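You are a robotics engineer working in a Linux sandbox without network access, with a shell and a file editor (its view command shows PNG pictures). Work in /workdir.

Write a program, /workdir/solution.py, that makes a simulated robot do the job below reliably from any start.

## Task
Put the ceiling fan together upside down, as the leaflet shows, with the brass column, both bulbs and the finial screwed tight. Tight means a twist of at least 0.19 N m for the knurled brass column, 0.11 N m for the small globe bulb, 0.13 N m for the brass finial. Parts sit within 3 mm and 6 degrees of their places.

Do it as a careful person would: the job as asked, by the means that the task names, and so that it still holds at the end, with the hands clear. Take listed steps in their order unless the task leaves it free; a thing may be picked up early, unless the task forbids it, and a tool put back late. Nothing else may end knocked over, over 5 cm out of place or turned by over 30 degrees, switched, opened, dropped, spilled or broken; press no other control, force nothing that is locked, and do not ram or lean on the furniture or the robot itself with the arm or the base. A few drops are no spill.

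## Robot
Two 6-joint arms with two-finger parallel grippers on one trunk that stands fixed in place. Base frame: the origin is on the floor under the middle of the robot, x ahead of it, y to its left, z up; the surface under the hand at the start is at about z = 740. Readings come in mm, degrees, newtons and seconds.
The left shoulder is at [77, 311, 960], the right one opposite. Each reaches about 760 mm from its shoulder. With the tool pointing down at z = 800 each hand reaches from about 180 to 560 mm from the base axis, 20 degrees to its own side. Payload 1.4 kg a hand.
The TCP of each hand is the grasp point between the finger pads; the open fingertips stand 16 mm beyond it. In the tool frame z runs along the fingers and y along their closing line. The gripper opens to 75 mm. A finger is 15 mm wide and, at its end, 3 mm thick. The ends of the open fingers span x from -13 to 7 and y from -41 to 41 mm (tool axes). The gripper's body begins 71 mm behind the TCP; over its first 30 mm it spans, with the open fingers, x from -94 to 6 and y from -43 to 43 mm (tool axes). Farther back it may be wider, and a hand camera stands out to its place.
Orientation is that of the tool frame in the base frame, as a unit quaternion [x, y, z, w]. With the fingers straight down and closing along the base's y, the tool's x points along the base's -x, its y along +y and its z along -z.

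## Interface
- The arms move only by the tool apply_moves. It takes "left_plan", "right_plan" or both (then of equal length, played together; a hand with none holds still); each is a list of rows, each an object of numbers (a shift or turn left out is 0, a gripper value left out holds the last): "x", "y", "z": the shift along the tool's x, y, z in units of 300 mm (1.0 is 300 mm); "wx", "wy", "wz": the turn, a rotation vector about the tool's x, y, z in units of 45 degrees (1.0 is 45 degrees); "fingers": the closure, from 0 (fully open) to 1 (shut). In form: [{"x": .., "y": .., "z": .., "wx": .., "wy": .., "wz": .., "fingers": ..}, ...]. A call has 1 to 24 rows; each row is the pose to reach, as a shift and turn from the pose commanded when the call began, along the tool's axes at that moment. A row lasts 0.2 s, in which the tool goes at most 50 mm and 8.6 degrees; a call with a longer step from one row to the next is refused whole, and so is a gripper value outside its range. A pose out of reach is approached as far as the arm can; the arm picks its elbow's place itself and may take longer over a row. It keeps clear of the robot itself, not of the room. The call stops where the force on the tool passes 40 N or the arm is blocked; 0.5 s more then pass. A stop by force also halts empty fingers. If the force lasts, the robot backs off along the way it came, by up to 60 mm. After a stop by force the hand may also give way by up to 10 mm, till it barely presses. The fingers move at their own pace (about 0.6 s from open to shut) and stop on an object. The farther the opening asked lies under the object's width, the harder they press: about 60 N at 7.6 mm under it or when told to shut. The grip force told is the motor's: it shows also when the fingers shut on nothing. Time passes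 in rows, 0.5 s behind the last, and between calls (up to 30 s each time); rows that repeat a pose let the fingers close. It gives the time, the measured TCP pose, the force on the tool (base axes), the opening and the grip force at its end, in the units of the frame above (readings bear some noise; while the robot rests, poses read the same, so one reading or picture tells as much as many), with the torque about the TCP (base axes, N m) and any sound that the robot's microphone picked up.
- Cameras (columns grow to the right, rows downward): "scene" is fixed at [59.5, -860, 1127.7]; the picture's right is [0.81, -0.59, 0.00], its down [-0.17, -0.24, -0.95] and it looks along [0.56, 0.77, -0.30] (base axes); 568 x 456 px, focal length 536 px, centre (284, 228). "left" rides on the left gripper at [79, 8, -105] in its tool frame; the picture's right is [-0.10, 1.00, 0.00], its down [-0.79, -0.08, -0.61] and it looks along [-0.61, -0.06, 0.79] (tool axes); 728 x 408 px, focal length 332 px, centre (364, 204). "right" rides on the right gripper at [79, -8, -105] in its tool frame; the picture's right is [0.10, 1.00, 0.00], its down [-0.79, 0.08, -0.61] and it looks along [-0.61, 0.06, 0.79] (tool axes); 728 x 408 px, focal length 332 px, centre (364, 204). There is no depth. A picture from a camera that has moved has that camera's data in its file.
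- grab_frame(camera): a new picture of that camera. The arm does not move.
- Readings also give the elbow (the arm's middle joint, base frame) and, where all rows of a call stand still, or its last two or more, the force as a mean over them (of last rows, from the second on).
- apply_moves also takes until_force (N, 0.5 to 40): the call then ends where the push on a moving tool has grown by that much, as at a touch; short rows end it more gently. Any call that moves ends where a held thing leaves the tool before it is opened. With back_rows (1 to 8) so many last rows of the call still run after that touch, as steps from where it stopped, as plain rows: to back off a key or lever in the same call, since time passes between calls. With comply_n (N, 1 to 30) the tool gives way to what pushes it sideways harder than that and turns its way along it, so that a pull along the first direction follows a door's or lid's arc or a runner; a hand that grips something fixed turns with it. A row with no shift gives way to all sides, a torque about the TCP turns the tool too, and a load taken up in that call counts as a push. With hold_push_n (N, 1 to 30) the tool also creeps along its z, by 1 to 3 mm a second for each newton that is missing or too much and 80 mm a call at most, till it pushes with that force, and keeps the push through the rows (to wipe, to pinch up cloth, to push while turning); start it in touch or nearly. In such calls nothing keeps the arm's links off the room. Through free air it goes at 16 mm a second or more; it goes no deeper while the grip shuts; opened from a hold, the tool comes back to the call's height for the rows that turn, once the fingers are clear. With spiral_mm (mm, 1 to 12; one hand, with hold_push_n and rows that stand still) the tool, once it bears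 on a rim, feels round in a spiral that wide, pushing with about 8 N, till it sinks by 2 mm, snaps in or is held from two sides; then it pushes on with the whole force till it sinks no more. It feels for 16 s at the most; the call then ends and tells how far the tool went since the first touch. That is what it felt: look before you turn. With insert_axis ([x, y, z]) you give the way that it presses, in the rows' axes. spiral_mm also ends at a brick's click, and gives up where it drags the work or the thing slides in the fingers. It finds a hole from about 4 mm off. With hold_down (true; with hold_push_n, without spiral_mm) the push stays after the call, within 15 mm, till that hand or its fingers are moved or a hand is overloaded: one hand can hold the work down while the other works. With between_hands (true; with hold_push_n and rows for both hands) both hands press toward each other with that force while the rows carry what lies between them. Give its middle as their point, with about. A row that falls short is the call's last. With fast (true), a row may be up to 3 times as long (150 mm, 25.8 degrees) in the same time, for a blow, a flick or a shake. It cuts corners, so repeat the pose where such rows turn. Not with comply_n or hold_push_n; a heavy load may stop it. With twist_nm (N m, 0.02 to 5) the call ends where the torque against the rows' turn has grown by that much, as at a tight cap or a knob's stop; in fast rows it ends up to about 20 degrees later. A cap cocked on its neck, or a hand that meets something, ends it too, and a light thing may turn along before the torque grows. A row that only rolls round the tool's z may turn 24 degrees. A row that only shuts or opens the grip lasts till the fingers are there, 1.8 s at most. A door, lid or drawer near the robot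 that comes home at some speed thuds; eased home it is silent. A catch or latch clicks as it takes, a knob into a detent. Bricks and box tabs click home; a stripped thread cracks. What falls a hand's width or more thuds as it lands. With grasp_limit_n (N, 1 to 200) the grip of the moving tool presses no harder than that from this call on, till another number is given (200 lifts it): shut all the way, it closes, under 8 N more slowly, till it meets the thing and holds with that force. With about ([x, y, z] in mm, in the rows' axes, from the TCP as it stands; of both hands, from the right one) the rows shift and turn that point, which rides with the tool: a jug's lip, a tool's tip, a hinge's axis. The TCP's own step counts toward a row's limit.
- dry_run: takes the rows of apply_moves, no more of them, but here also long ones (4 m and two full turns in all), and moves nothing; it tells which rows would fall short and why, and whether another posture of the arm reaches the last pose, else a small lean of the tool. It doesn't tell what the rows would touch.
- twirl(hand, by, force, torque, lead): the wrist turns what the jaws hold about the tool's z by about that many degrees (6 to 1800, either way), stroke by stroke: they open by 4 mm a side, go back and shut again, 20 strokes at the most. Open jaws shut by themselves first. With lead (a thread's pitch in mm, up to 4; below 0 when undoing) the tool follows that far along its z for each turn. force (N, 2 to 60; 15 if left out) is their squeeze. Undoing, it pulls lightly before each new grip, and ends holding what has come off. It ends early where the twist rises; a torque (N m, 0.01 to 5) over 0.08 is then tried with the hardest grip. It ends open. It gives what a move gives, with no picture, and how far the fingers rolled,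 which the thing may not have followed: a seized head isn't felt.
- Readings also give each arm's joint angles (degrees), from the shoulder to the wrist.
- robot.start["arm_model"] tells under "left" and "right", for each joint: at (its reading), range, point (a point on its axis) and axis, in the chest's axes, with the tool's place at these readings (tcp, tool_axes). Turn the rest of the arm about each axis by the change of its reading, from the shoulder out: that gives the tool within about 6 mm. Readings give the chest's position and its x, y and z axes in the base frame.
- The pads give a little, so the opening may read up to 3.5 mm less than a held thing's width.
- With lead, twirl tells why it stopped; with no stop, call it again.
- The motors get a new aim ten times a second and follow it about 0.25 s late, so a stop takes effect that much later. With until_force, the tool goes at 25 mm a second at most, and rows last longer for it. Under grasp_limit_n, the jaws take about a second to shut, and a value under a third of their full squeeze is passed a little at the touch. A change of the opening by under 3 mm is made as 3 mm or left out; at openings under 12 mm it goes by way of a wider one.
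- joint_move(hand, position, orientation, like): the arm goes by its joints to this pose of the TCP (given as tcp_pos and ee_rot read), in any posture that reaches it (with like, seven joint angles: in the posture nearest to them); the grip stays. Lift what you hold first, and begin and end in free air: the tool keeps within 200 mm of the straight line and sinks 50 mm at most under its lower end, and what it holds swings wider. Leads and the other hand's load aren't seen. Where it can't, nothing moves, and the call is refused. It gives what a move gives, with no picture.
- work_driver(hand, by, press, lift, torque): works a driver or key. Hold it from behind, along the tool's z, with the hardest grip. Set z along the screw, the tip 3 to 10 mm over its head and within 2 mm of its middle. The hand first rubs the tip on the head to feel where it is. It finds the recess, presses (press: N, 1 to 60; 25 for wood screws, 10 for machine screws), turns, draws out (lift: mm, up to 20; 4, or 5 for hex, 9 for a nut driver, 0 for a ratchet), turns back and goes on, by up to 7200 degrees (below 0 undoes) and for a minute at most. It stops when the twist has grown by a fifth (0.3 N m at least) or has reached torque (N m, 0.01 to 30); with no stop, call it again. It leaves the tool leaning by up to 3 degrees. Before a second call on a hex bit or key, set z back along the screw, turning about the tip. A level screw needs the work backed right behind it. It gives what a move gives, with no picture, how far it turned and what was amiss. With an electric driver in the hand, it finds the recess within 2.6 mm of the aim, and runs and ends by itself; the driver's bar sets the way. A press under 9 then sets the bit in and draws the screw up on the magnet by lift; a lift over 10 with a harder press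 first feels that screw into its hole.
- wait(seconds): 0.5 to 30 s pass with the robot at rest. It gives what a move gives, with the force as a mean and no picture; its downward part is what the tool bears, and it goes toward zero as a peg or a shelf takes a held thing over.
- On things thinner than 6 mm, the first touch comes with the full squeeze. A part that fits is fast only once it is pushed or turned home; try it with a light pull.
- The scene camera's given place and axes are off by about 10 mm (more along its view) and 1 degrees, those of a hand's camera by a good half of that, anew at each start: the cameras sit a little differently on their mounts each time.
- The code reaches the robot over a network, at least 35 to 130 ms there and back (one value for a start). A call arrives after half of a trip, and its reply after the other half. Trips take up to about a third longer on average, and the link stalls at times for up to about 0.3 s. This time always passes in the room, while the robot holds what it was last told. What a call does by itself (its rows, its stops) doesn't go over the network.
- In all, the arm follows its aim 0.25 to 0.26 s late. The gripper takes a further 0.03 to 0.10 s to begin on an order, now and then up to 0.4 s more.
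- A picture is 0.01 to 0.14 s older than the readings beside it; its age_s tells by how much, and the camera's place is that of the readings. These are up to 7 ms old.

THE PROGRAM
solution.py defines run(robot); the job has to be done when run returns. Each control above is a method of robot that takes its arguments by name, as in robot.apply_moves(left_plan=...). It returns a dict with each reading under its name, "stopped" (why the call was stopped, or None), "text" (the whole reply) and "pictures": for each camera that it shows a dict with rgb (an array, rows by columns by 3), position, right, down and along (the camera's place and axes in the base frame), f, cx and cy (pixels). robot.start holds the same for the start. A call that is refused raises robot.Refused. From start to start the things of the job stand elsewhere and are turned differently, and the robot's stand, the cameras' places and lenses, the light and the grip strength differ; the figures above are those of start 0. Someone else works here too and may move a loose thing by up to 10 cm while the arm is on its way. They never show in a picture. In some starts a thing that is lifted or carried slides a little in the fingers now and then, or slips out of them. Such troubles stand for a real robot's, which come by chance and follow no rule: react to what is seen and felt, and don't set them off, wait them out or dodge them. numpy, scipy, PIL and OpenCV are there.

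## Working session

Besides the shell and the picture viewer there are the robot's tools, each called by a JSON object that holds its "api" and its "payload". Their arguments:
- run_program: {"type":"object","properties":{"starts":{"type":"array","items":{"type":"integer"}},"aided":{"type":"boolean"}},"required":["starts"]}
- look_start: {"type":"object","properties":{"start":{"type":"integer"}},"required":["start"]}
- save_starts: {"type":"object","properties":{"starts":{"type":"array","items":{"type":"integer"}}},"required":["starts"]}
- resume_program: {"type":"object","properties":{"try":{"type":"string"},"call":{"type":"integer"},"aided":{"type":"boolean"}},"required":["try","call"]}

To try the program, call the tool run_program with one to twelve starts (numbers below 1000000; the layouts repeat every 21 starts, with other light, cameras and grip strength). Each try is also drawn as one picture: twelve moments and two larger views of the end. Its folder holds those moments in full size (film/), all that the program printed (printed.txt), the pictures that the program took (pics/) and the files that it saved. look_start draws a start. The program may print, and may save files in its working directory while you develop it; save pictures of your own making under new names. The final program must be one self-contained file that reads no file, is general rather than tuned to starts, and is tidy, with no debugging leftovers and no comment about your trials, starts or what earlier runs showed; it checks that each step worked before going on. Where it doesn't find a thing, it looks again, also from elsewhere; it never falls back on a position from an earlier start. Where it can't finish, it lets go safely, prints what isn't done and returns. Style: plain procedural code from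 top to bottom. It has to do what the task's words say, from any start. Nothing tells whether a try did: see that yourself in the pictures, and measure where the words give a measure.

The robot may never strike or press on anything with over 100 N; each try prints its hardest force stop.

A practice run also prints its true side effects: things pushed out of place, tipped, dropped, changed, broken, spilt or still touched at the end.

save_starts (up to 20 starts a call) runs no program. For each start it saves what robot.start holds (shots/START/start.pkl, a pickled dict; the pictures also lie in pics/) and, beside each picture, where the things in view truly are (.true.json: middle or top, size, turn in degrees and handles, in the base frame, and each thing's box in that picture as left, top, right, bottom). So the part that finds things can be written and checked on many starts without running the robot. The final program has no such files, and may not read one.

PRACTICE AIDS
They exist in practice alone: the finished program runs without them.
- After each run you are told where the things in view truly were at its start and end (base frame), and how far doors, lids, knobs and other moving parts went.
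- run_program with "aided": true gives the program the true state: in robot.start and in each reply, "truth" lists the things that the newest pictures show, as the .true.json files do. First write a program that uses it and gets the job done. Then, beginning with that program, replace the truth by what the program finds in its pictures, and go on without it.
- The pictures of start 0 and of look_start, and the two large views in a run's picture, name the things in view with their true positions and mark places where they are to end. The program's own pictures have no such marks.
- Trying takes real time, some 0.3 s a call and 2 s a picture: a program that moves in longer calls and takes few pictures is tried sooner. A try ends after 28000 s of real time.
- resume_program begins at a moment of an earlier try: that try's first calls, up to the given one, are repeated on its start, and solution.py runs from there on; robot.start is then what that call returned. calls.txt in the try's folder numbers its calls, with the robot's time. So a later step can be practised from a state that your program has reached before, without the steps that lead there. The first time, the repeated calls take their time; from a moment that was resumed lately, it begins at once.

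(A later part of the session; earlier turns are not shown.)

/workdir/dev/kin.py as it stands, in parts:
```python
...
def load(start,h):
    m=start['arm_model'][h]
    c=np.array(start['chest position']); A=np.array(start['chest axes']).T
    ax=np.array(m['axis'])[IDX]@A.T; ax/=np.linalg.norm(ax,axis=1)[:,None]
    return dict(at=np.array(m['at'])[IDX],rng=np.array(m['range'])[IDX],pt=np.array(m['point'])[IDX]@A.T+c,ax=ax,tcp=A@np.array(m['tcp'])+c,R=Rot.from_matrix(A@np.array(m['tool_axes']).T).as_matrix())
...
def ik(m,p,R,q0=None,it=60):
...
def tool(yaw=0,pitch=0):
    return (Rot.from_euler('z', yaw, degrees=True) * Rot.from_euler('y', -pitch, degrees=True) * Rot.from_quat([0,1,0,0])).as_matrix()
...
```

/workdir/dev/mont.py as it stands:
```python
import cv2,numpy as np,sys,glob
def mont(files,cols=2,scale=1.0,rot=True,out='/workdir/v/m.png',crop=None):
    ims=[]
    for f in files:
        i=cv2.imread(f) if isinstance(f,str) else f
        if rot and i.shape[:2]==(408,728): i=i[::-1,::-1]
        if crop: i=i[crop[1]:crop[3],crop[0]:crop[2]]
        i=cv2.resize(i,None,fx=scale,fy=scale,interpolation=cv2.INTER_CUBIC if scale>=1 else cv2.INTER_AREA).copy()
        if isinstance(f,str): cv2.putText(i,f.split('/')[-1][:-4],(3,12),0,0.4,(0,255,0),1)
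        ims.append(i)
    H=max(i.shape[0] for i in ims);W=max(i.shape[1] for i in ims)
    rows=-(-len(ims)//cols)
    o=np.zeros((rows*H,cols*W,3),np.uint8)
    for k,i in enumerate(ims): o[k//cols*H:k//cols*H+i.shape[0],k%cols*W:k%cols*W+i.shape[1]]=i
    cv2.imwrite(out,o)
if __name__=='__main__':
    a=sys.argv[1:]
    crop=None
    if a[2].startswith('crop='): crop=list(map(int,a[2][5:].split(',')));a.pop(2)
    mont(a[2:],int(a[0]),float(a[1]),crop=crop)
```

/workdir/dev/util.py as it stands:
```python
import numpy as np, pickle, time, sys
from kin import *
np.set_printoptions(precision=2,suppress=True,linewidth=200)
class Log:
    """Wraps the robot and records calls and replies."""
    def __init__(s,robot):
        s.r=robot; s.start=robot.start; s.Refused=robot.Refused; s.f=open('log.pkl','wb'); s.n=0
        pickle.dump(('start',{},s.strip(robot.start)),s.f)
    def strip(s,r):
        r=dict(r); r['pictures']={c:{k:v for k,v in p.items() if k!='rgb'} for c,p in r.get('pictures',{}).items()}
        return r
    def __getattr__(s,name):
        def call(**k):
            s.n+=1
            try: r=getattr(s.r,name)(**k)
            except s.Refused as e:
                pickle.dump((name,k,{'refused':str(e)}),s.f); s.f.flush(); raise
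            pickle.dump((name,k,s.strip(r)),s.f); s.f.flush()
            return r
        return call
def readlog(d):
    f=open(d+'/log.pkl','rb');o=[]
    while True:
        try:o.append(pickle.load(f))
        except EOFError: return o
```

```bash
cd /workdir
cat > solution.py <<'EOF'
import numpy as np, os, sys, time
sys.path.insert(0,'/workdir/dev')
from util import *

def run(robot):
    robot=Log(robot)
    M={h:load(robot.start,h) for h in ('left','right')}
    BASE={'left':np.array([60,300]),'right':np.array([60,-300])}
    T={}
    for t in robot.start['truth']: T.setdefault(t['name'],[]).append(np.array(t['centre']))
    def jm(h,p,R):
        try: robot.joint_move(hand=h, position=list(map(float,p)), orientation=list(map(float,Rot.from_matrix(R).as_quat())))
        except robot.Refused as x: return False
        return True
    def view(h,target,dist,dyaw,pitch,zmin,off=22):
        d=target[:2]-BASE[h]; yaw=np.degrees(np.arctan2(d[1],d[0]))+dyaw
        R=tool(yaw,pitch)
        v=R@np.array([-np.sin(np.radians(off)),0,np.cos(np.radians(off))])
        for dist in range(dist,dist+250,10):
            p=target-v*dist-R@np.array([79,0,-105.])
            q,e=ik(M[h],p,R,[0,20,90,60,90,0])
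            cam=p+R@np.array([79,0,-105.])
            if e<0.5 and p[2]>zmin and cam[2]>zmin+15: break
        else: return
        if jm(h,p,R):
            robot.wait(seconds=0.6); robot.grab_frame(camera=h)
    def home(h): jm(h,[330,BASE[h][1],1000],tool(0,10))
    mo=T['ceiling fan motor'][0]
    for h in ('right','left'):
        home(h)
    for h in ('right','left'):
        sg=1 if h=='right' else -1
        for dyaw,pitch in ((0,0),(0,20),(-40,25),(40,25),(0,40),(-45,45),(30,45),(0,60),(-45,60),(80,10),(-80,10),(0,-10)):
            view(h,mo+[0,0,20],200,sg*dyaw,pitch,945 if pitch<40 else 880,20 if pitch<50 else 25)
        home(h)
    h='right'
    for dyaw,pitch in ((0,0),(0,30),(60,30),(-60,30)): view(h,T['small globe bulb'][0],140,dyaw,pitch,800)
    for dyaw,pitch in ((0,0),(0,30),(60,30),(-60,30)): view(h,T['brass finial'][0],140,dyaw,pitch,800)
    for dyaw,pitch in ((0,-10),(0,30)): view(h,T['thick black washer'][0],140,dyaw,pitch,865)
    home(h)
    pd=T['fan paddle'][2]
    for dyaw,pitch in ((0,-15),(0,20),(80,20),(-80,20),(70,45),(-70,45)): view(h,pd+[-100,0,0],150,dyaw,pitch,810)
    for dyaw,pitch in ((0,-15),(80,10),(-80,10),(70,45),(-70,45)): view(h,pd,230,dyaw,pitch,870)
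    for dyaw,pitch in ((0,30),(0,50),(30,60)): view(h,T['amber lamp shade'][0]+[0,0,20],200,dyaw,pitch,880)
    home(h)
    h='left'
    for dyaw,pitch in ((0,0),(0,25),(0,50)): view(h,T['knurled brass column'][0]+[0,0,20],150,dyaw,pitch,875)
    home(h)
    for dyaw,pitch in ((0,0),(0,20),(-30,45)): view(h,T['hub cover'][0],160,dyaw,pitch,820)
    home(h)
    for dyaw,pitch in ((0,10),(0,25),(0,40),(40,40),(-40,40)): view(h,T['lamp pan'][0],160,dyaw,pitch,820)
    home(h)
    # lift the motor by its spindle
    h='right'; d=mo[:2]-BASE[h]; yaw=np.degrees(np.arctan2(d[1],d[0]))
    print('done')
EOF
```

```text
(no output)
```

{"api": "run_program", "payload": {"starts": [7,9], "aided": true}}

```text
start 7: the program ran to its end; ended at 114 s after 117 calls; force stops 0; side effects: none; picture: runs/007_start7/film.png
truly, at the start (base frame, mm): ceiling fan motor middle [565.0, -50.0, 835.0], turned -90.0 degrees; fan paddle middle [507.0, 400.0, 764.0], turned 0.0 degrees; fan paddle middle [507.0, 275.0, 764.0], turned 0.0 degrees; fan paddle middle [507.0, -375.0, 764.0], turned 0.0 degrees; fan paddle middle [506.0, -500.0, 764.0], turned 0.0 degrees; hub cover middle [565.0, 135.0, 766.0], turned -90.0 degrees; lamp pan middle [740.0, 340.0, 762.0], turned -90.0 degrees; amber lamp shade middle [740.0, -440.0, 801.0], turned -90.0 degrees; thick black washer middle [347.0, 53.0, 753.0], turned -104.0 degrees; knurled brass column middle [395.0, -5.0, 799.0], turned -90.0 degrees; small globe bulb middle [449.0, -233.0, 761.0], turned -77.0 degrees; small globe bulb middle [667.0, -271.0, 761.0], turned 34.0 degrees; brass finial middle [493.0, -292.0, 761.0], turned -126.0 degrees; tan felt board middle [585.0, -50.0, 756.0], turned -90.0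 degrees
truly, at the end (base frame, mm): ceiling fan motor middle [565.0, -50.0, 835.0], turned -90.0 degrees; fan paddle middle [507.0, 400.0, 764.0], turned 0.0 degrees; fan paddle middle [507.0, 275.0, 764.0], turned 0.0 degrees; fan paddle middle [507.0, -375.0, 764.0], turned 0.0 degrees; fan paddle middle [506.0, -500.0, 764.0], turned 0.0 degrees; hub cover middle [565.0, 135.0, 766.0], turned -90.0 degrees; lamp pan middle [740.0, 340.0, 762.0], turned -90.0 degrees; amber lamp shade middle [740.0, -440.0, 801.0], turned -90.0 degrees; thick black washer middle [347.0, 53.0, 753.0], turned -104.0 degrees; knurled brass column middle [395.0, -5.0, 799.0], turned -90.0 degrees; small globe bulb middle [449.0, -233.0, 761.0], turned -77.0 degrees; small globe bulb middle [667.0, -271.0, 761.0], turned 34.0 degrees; brass finial middle [493.0, -292.0, 761.0], turned -126.0 degrees; tan felt board middle [585.0, -50.0, 756.0], turned -90.0 degrees
done

start 9: the program ran to its end; ended at 121 s after 120 calls; force stops 0; side effects: none; picture: runs/007_start9/film.png
truly, at the start (base frame, mm): ceiling fan motor middle [565.0, -50.0, 835.0], turned -90.0 degrees; fan paddle middle [507.0, 400.0, 764.0], turned 0.0 degrees; fan paddle middle [507.0, 275.0, 764.0], turned 0.0 degrees; fan paddle middle [507.0, -375.0, 764.0], turned 0.0 degrees; fan paddle middle [506.0, -500.0, 764.0], turned 0.0 degrees; hub cover middle [565.0, 135.0, 766.0], turned -90.0 degrees; lamp pan middle [740.0, 340.0, 762.0], turned -90.0 degrees; amber lamp shade middle [740.0, -440.0, 801.0], turned -90.0 degrees; thick black washer middle [343.0, -78.0, 753.0], turned -99.0 degrees; knurled brass column middle [395.0, -5.0, 799.0], turned -90.0 degrees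; small globe bulb middle [426.0, -131.0, 761.0], turned 128.0 degrees; small globe bulb middle [680.0, -239.0, 761.0], turned -166.0 degrees; brass finial middle [363.0, -205.0, 761.0], turned 51.0 degrees; tan felt board middle [585.0, -50.0, 756.0], turned -90.0 degrees
truly, at the end (base frame, mm): ceiling fan motor middle [565.0, -50.0, 835.0], turned -90.0 degrees; fan paddle middle [507.0, 400.0, 764.0], turned 0.0 degrees; fan paddle middle [507.0, 275.0, 764.0], turned 0.0 degrees; fan paddle middle [507.0, -375.0, 764.0], turned 0.0 degrees; fan paddle middle [506.0, -500.0, 764.0], turned 0.0 degrees; hub cover middle [565.0, 135.0, 766.0], turned -90.0 degrees; lamp pan middle [740.0, 340.0, 762.0], turned -90.0 degrees; amber lamp shade middle [740.0, -440.0, 801.0], turned -90.0 degrees; thick black washer middle [343.0, -78.0, 753.0], turned -99.0 degrees; knurled brass column middle [395.0, -5.0, 799.0], turned -90.0 degrees; small globe bulb middle [426.0, -131.0, 761.0], turned 128.0 degrees; small globe bulb middle [680.0, -239.0, 761.0], turned -166.0 degrees; brass finial middle [363.0, -205.0, 761.0], turned 51.0 degrees; tan felt board middle [585.0, -50.0, 756.0], turned -90.0 degrees
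done
```

```bash
cd /workdir/runs/007_start9/pics; ls *.png | wc -l; python3 /workdir/dev/mont.py 5 0.45 $(ls *.png | grep -v ^000)
```

```text
40
```

View /workdir/v/m.png

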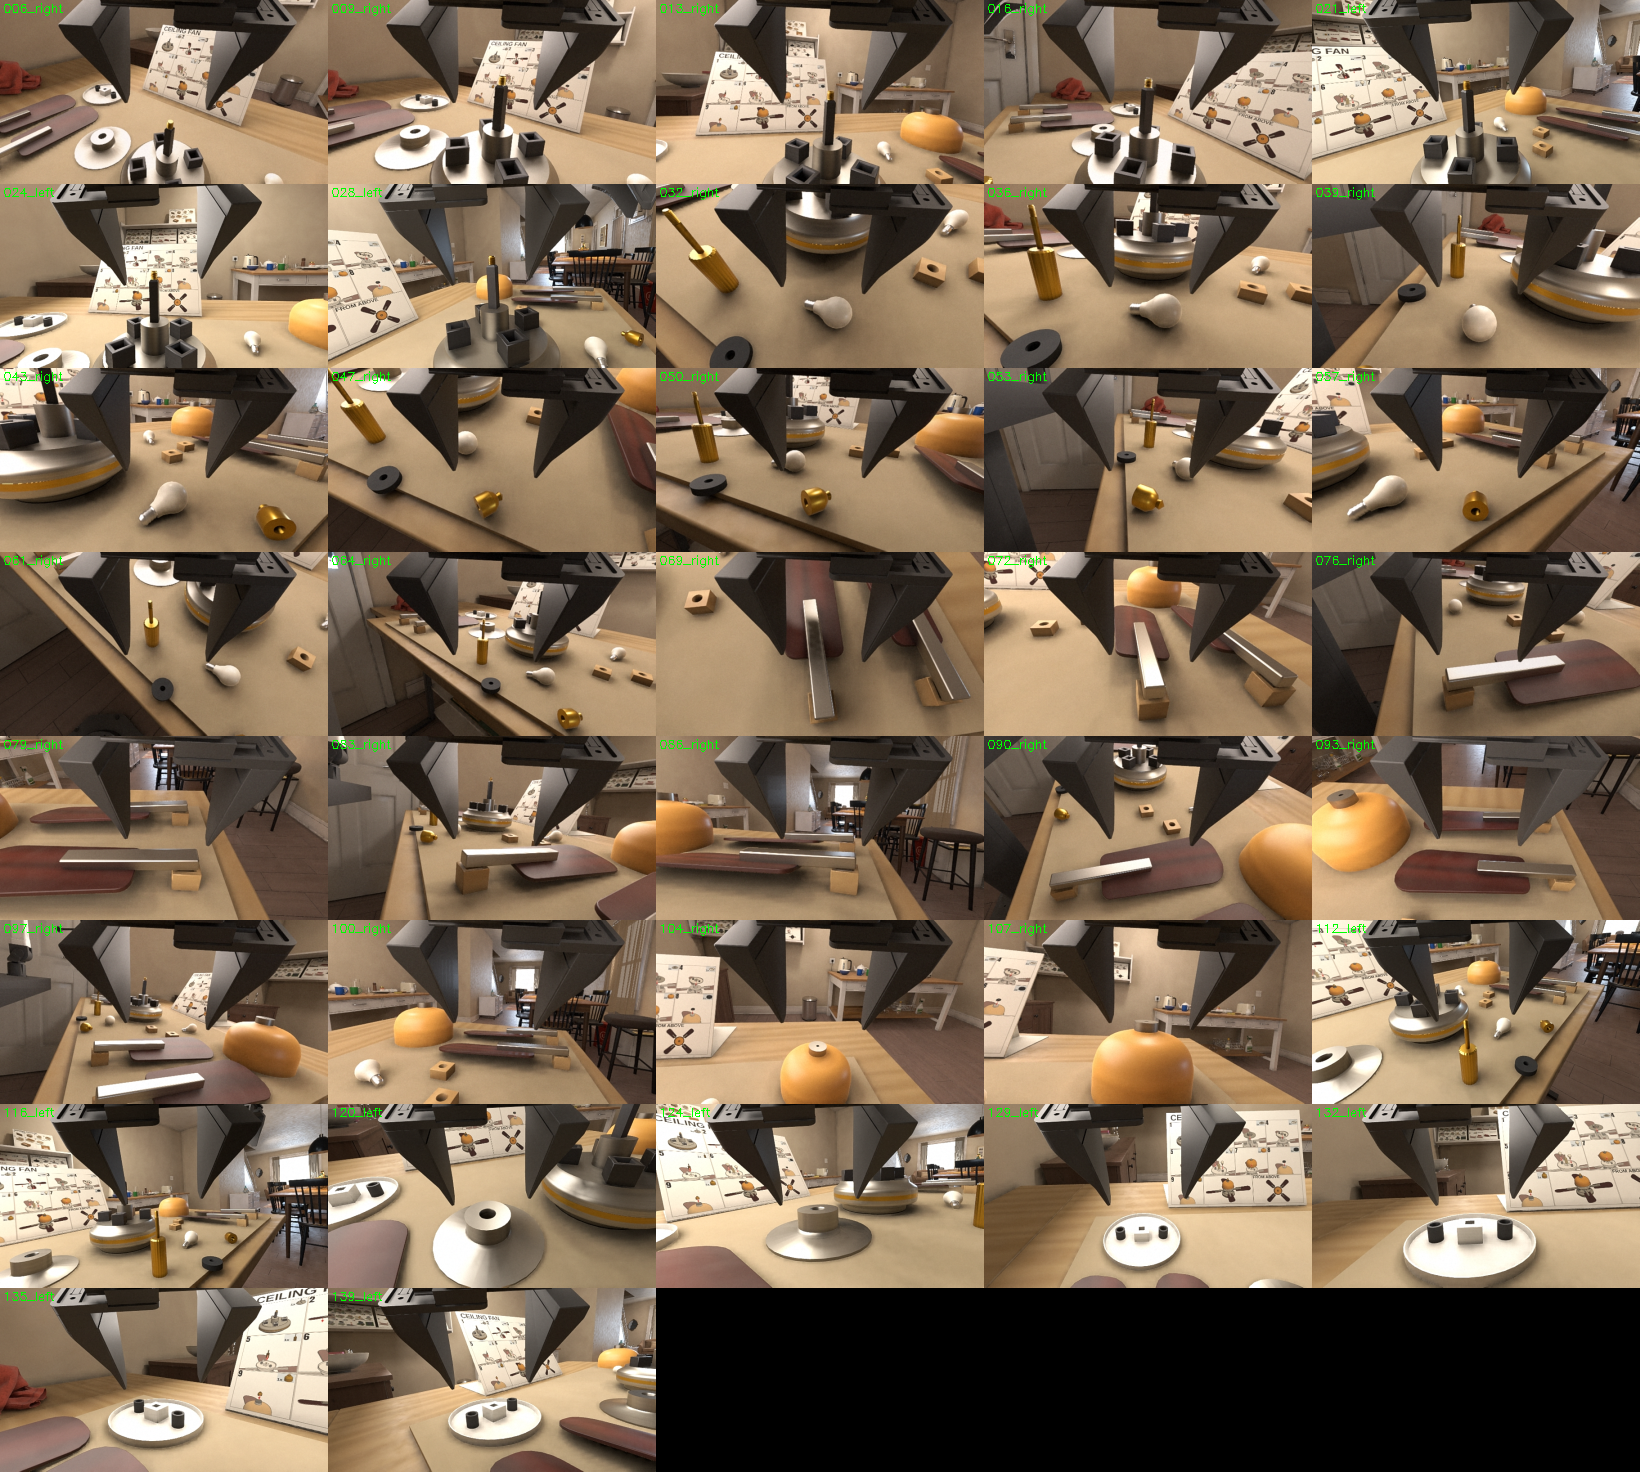

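```bash
cd /workdir; python3 - <<'EOF'
import sys; sys.path.insert(0,'dev')
from util import *
import cv2
from mont import mont
for s in range(0,40,3):
    d=pickle.load(open(f'shots/{s}/start.pkl','rb')); o=''
    for h in ('left','right'):
        R=Rot.from_quat(d[h+'_ee_rot']).as_matrix();p=np.array(d[h+'_tcp_pos']);c=d['pictures'][h]
        o+=f" {(R.T@(c['position']-p)).round(0)} {(R.T@c['along'])} {(R.T@c['right'])} {c['f']}"
    print(s,o)
mont([f'shots/{s}/pics/000_{h}.png' for s in range(1,9) for h in ('left','right')],4,0.5)
EOF
```

```text
0  [  80.    7. -106.] [-0.61 -0.06  0.79] [-0.1  1.  -0. ] 332.2 [  80.   -9. -105.] [-0.61  0.06  0.79] [ 0.1  1.  -0. ] 332.2
3  [  79.    7. -106.] [-0.61 -0.06  0.79] [-0.1  1.  -0. ] 332.2 [  79.   -9. -105.] [-0.61  0.06  0.79] [ 0.1  1.  -0. ] 332.2
6  [  80.    8. -106.] [-0.61 -0.06  0.79] [-0.1  1.   0. ] 332.2 [  80.   -8. -105.] [-0.61  0.06  0.79] [0.1 1.  0. ] 332.2
9  [  80.    7. -106.] [-0.61 -0.06  0.79] [-0.1  1.  -0. ] 332.2 [  80.   -8. -105.] [-0.61  0.06  0.79] [ 0.1  1.  -0. ] 332.2
12  [  78.    8. -106.] [-0.61 -0.06  0.79] [-0.1  1.   0. ] 332.2 [  78.   -8. -105.] [-0.61  0.06  0.79] [0.1 1.  0. ] 332.2
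15  [  80.    7. -105.] [-0.61 -0.06  0.79] [-0.1  1.   0. ] 332.2 [  79.   -8. -105.] [-0.61  0.06  0.79] [0.1 1.  0. ] 332.2
18  [  79.    8. -105.] [-0.61 -0.06  0.79] [-0.1  1.   0. ] 332.2 [  79.   -7. -105.] [-0.61  0.06  0.79] [0.1 1.  0. ] 332.2
21  [  76.    7. -102.] [-0.61 -0.06  0.79] [-0.1  1.  -0. ] 332.2 [  79.   -9. -105.] [-0.61  0.06  0.79] [ 0.1  1.  -0. ] 332.2
24  [  80.    7. -105.] [-0.61 -0.06  0.79] [-0.09  1.    0.  ] 332.2 [  79.   -8. -105.] [-0.61  0.06  0.79] [0.1 1.  0. ] 332.2
27  [  80.    7. -106.] [-0.61 -0.06  0.79] [-0.1  1.  -0. ] 332.2 [  80.   -8. -105.] [-0.61  0.06  0.79] [0.1 1.  0. ] 332.2
30  [  80.    7. -106.] [-0.61 -0.06  0.79] [-0.1  1.   0. ] 332.2 [  80.   -9. -105.] [-0.61  0.06  0.79] [0.1 1.  0. ] 332.2
33  [  80.    7. -106.] [-0.61 -0.06  0.79] [-0.1  1.   0. ] 332.2 [  80.   -9. -105.] [-0.61  0.06  0.79] [0.1 1.  0. ] 332.2
36  [  79.    7. -106.] [-0.61 -0.06  0.79] [-0.1  1.  -0. ] 332.2 [  79.   -9. -105.] [-0.61  0.06  0.79] [0.1 1.  0. ] 332.2
39  [  79.    7. -106.] [-0.61 -0.06  0.79] [-0.1  1.  -0. ] 332.2 [  78.   -8. -105.] [-0.61  0.06  0.79] [0.1 1.  0. ] 332.2
```

View /workdir/v/m.png

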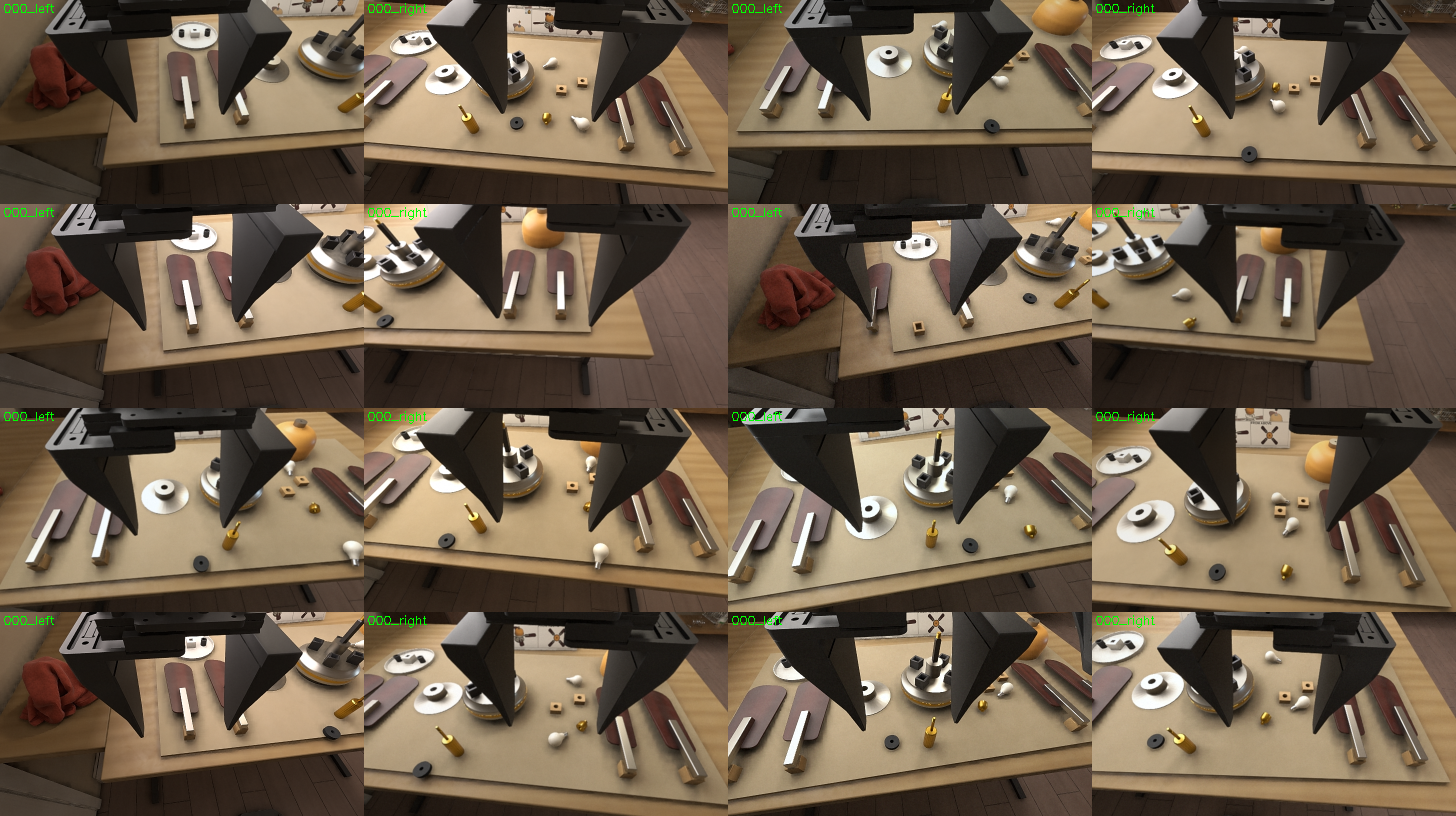

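```bash
cd /workdir; python3 - <<'EOF'
import sys; sys.path.insert(0,'dev')
import cv2,numpy as np
from mont import mont
d='runs/007_start9/pics/'
def c(n,x,y,w,h,s): 
    i=cv2.imread(d+n+'.png')[::-1,::-1][y:y+h,x:x+w]
    return cv2.resize(i,None,fx=s,fy=s,interpolation=cv2.INTER_CUBIC)
mont([c('009_right',240,158,270,250,2),c('036_right',235,10,270,250,2),c('016_right',230,158,270,250,2),
c('036_right',290,230,135,125,4),c('057_right',300,240,135,125,4),c('047_right',290,240,135,125,4),
c('032_right',20,20,270,250,2),c('120_left',230,158,270,250,2),c('132_left',200,158,270,250,2)],3,1,rot=False)
EOF
```

```text
(no output)
```

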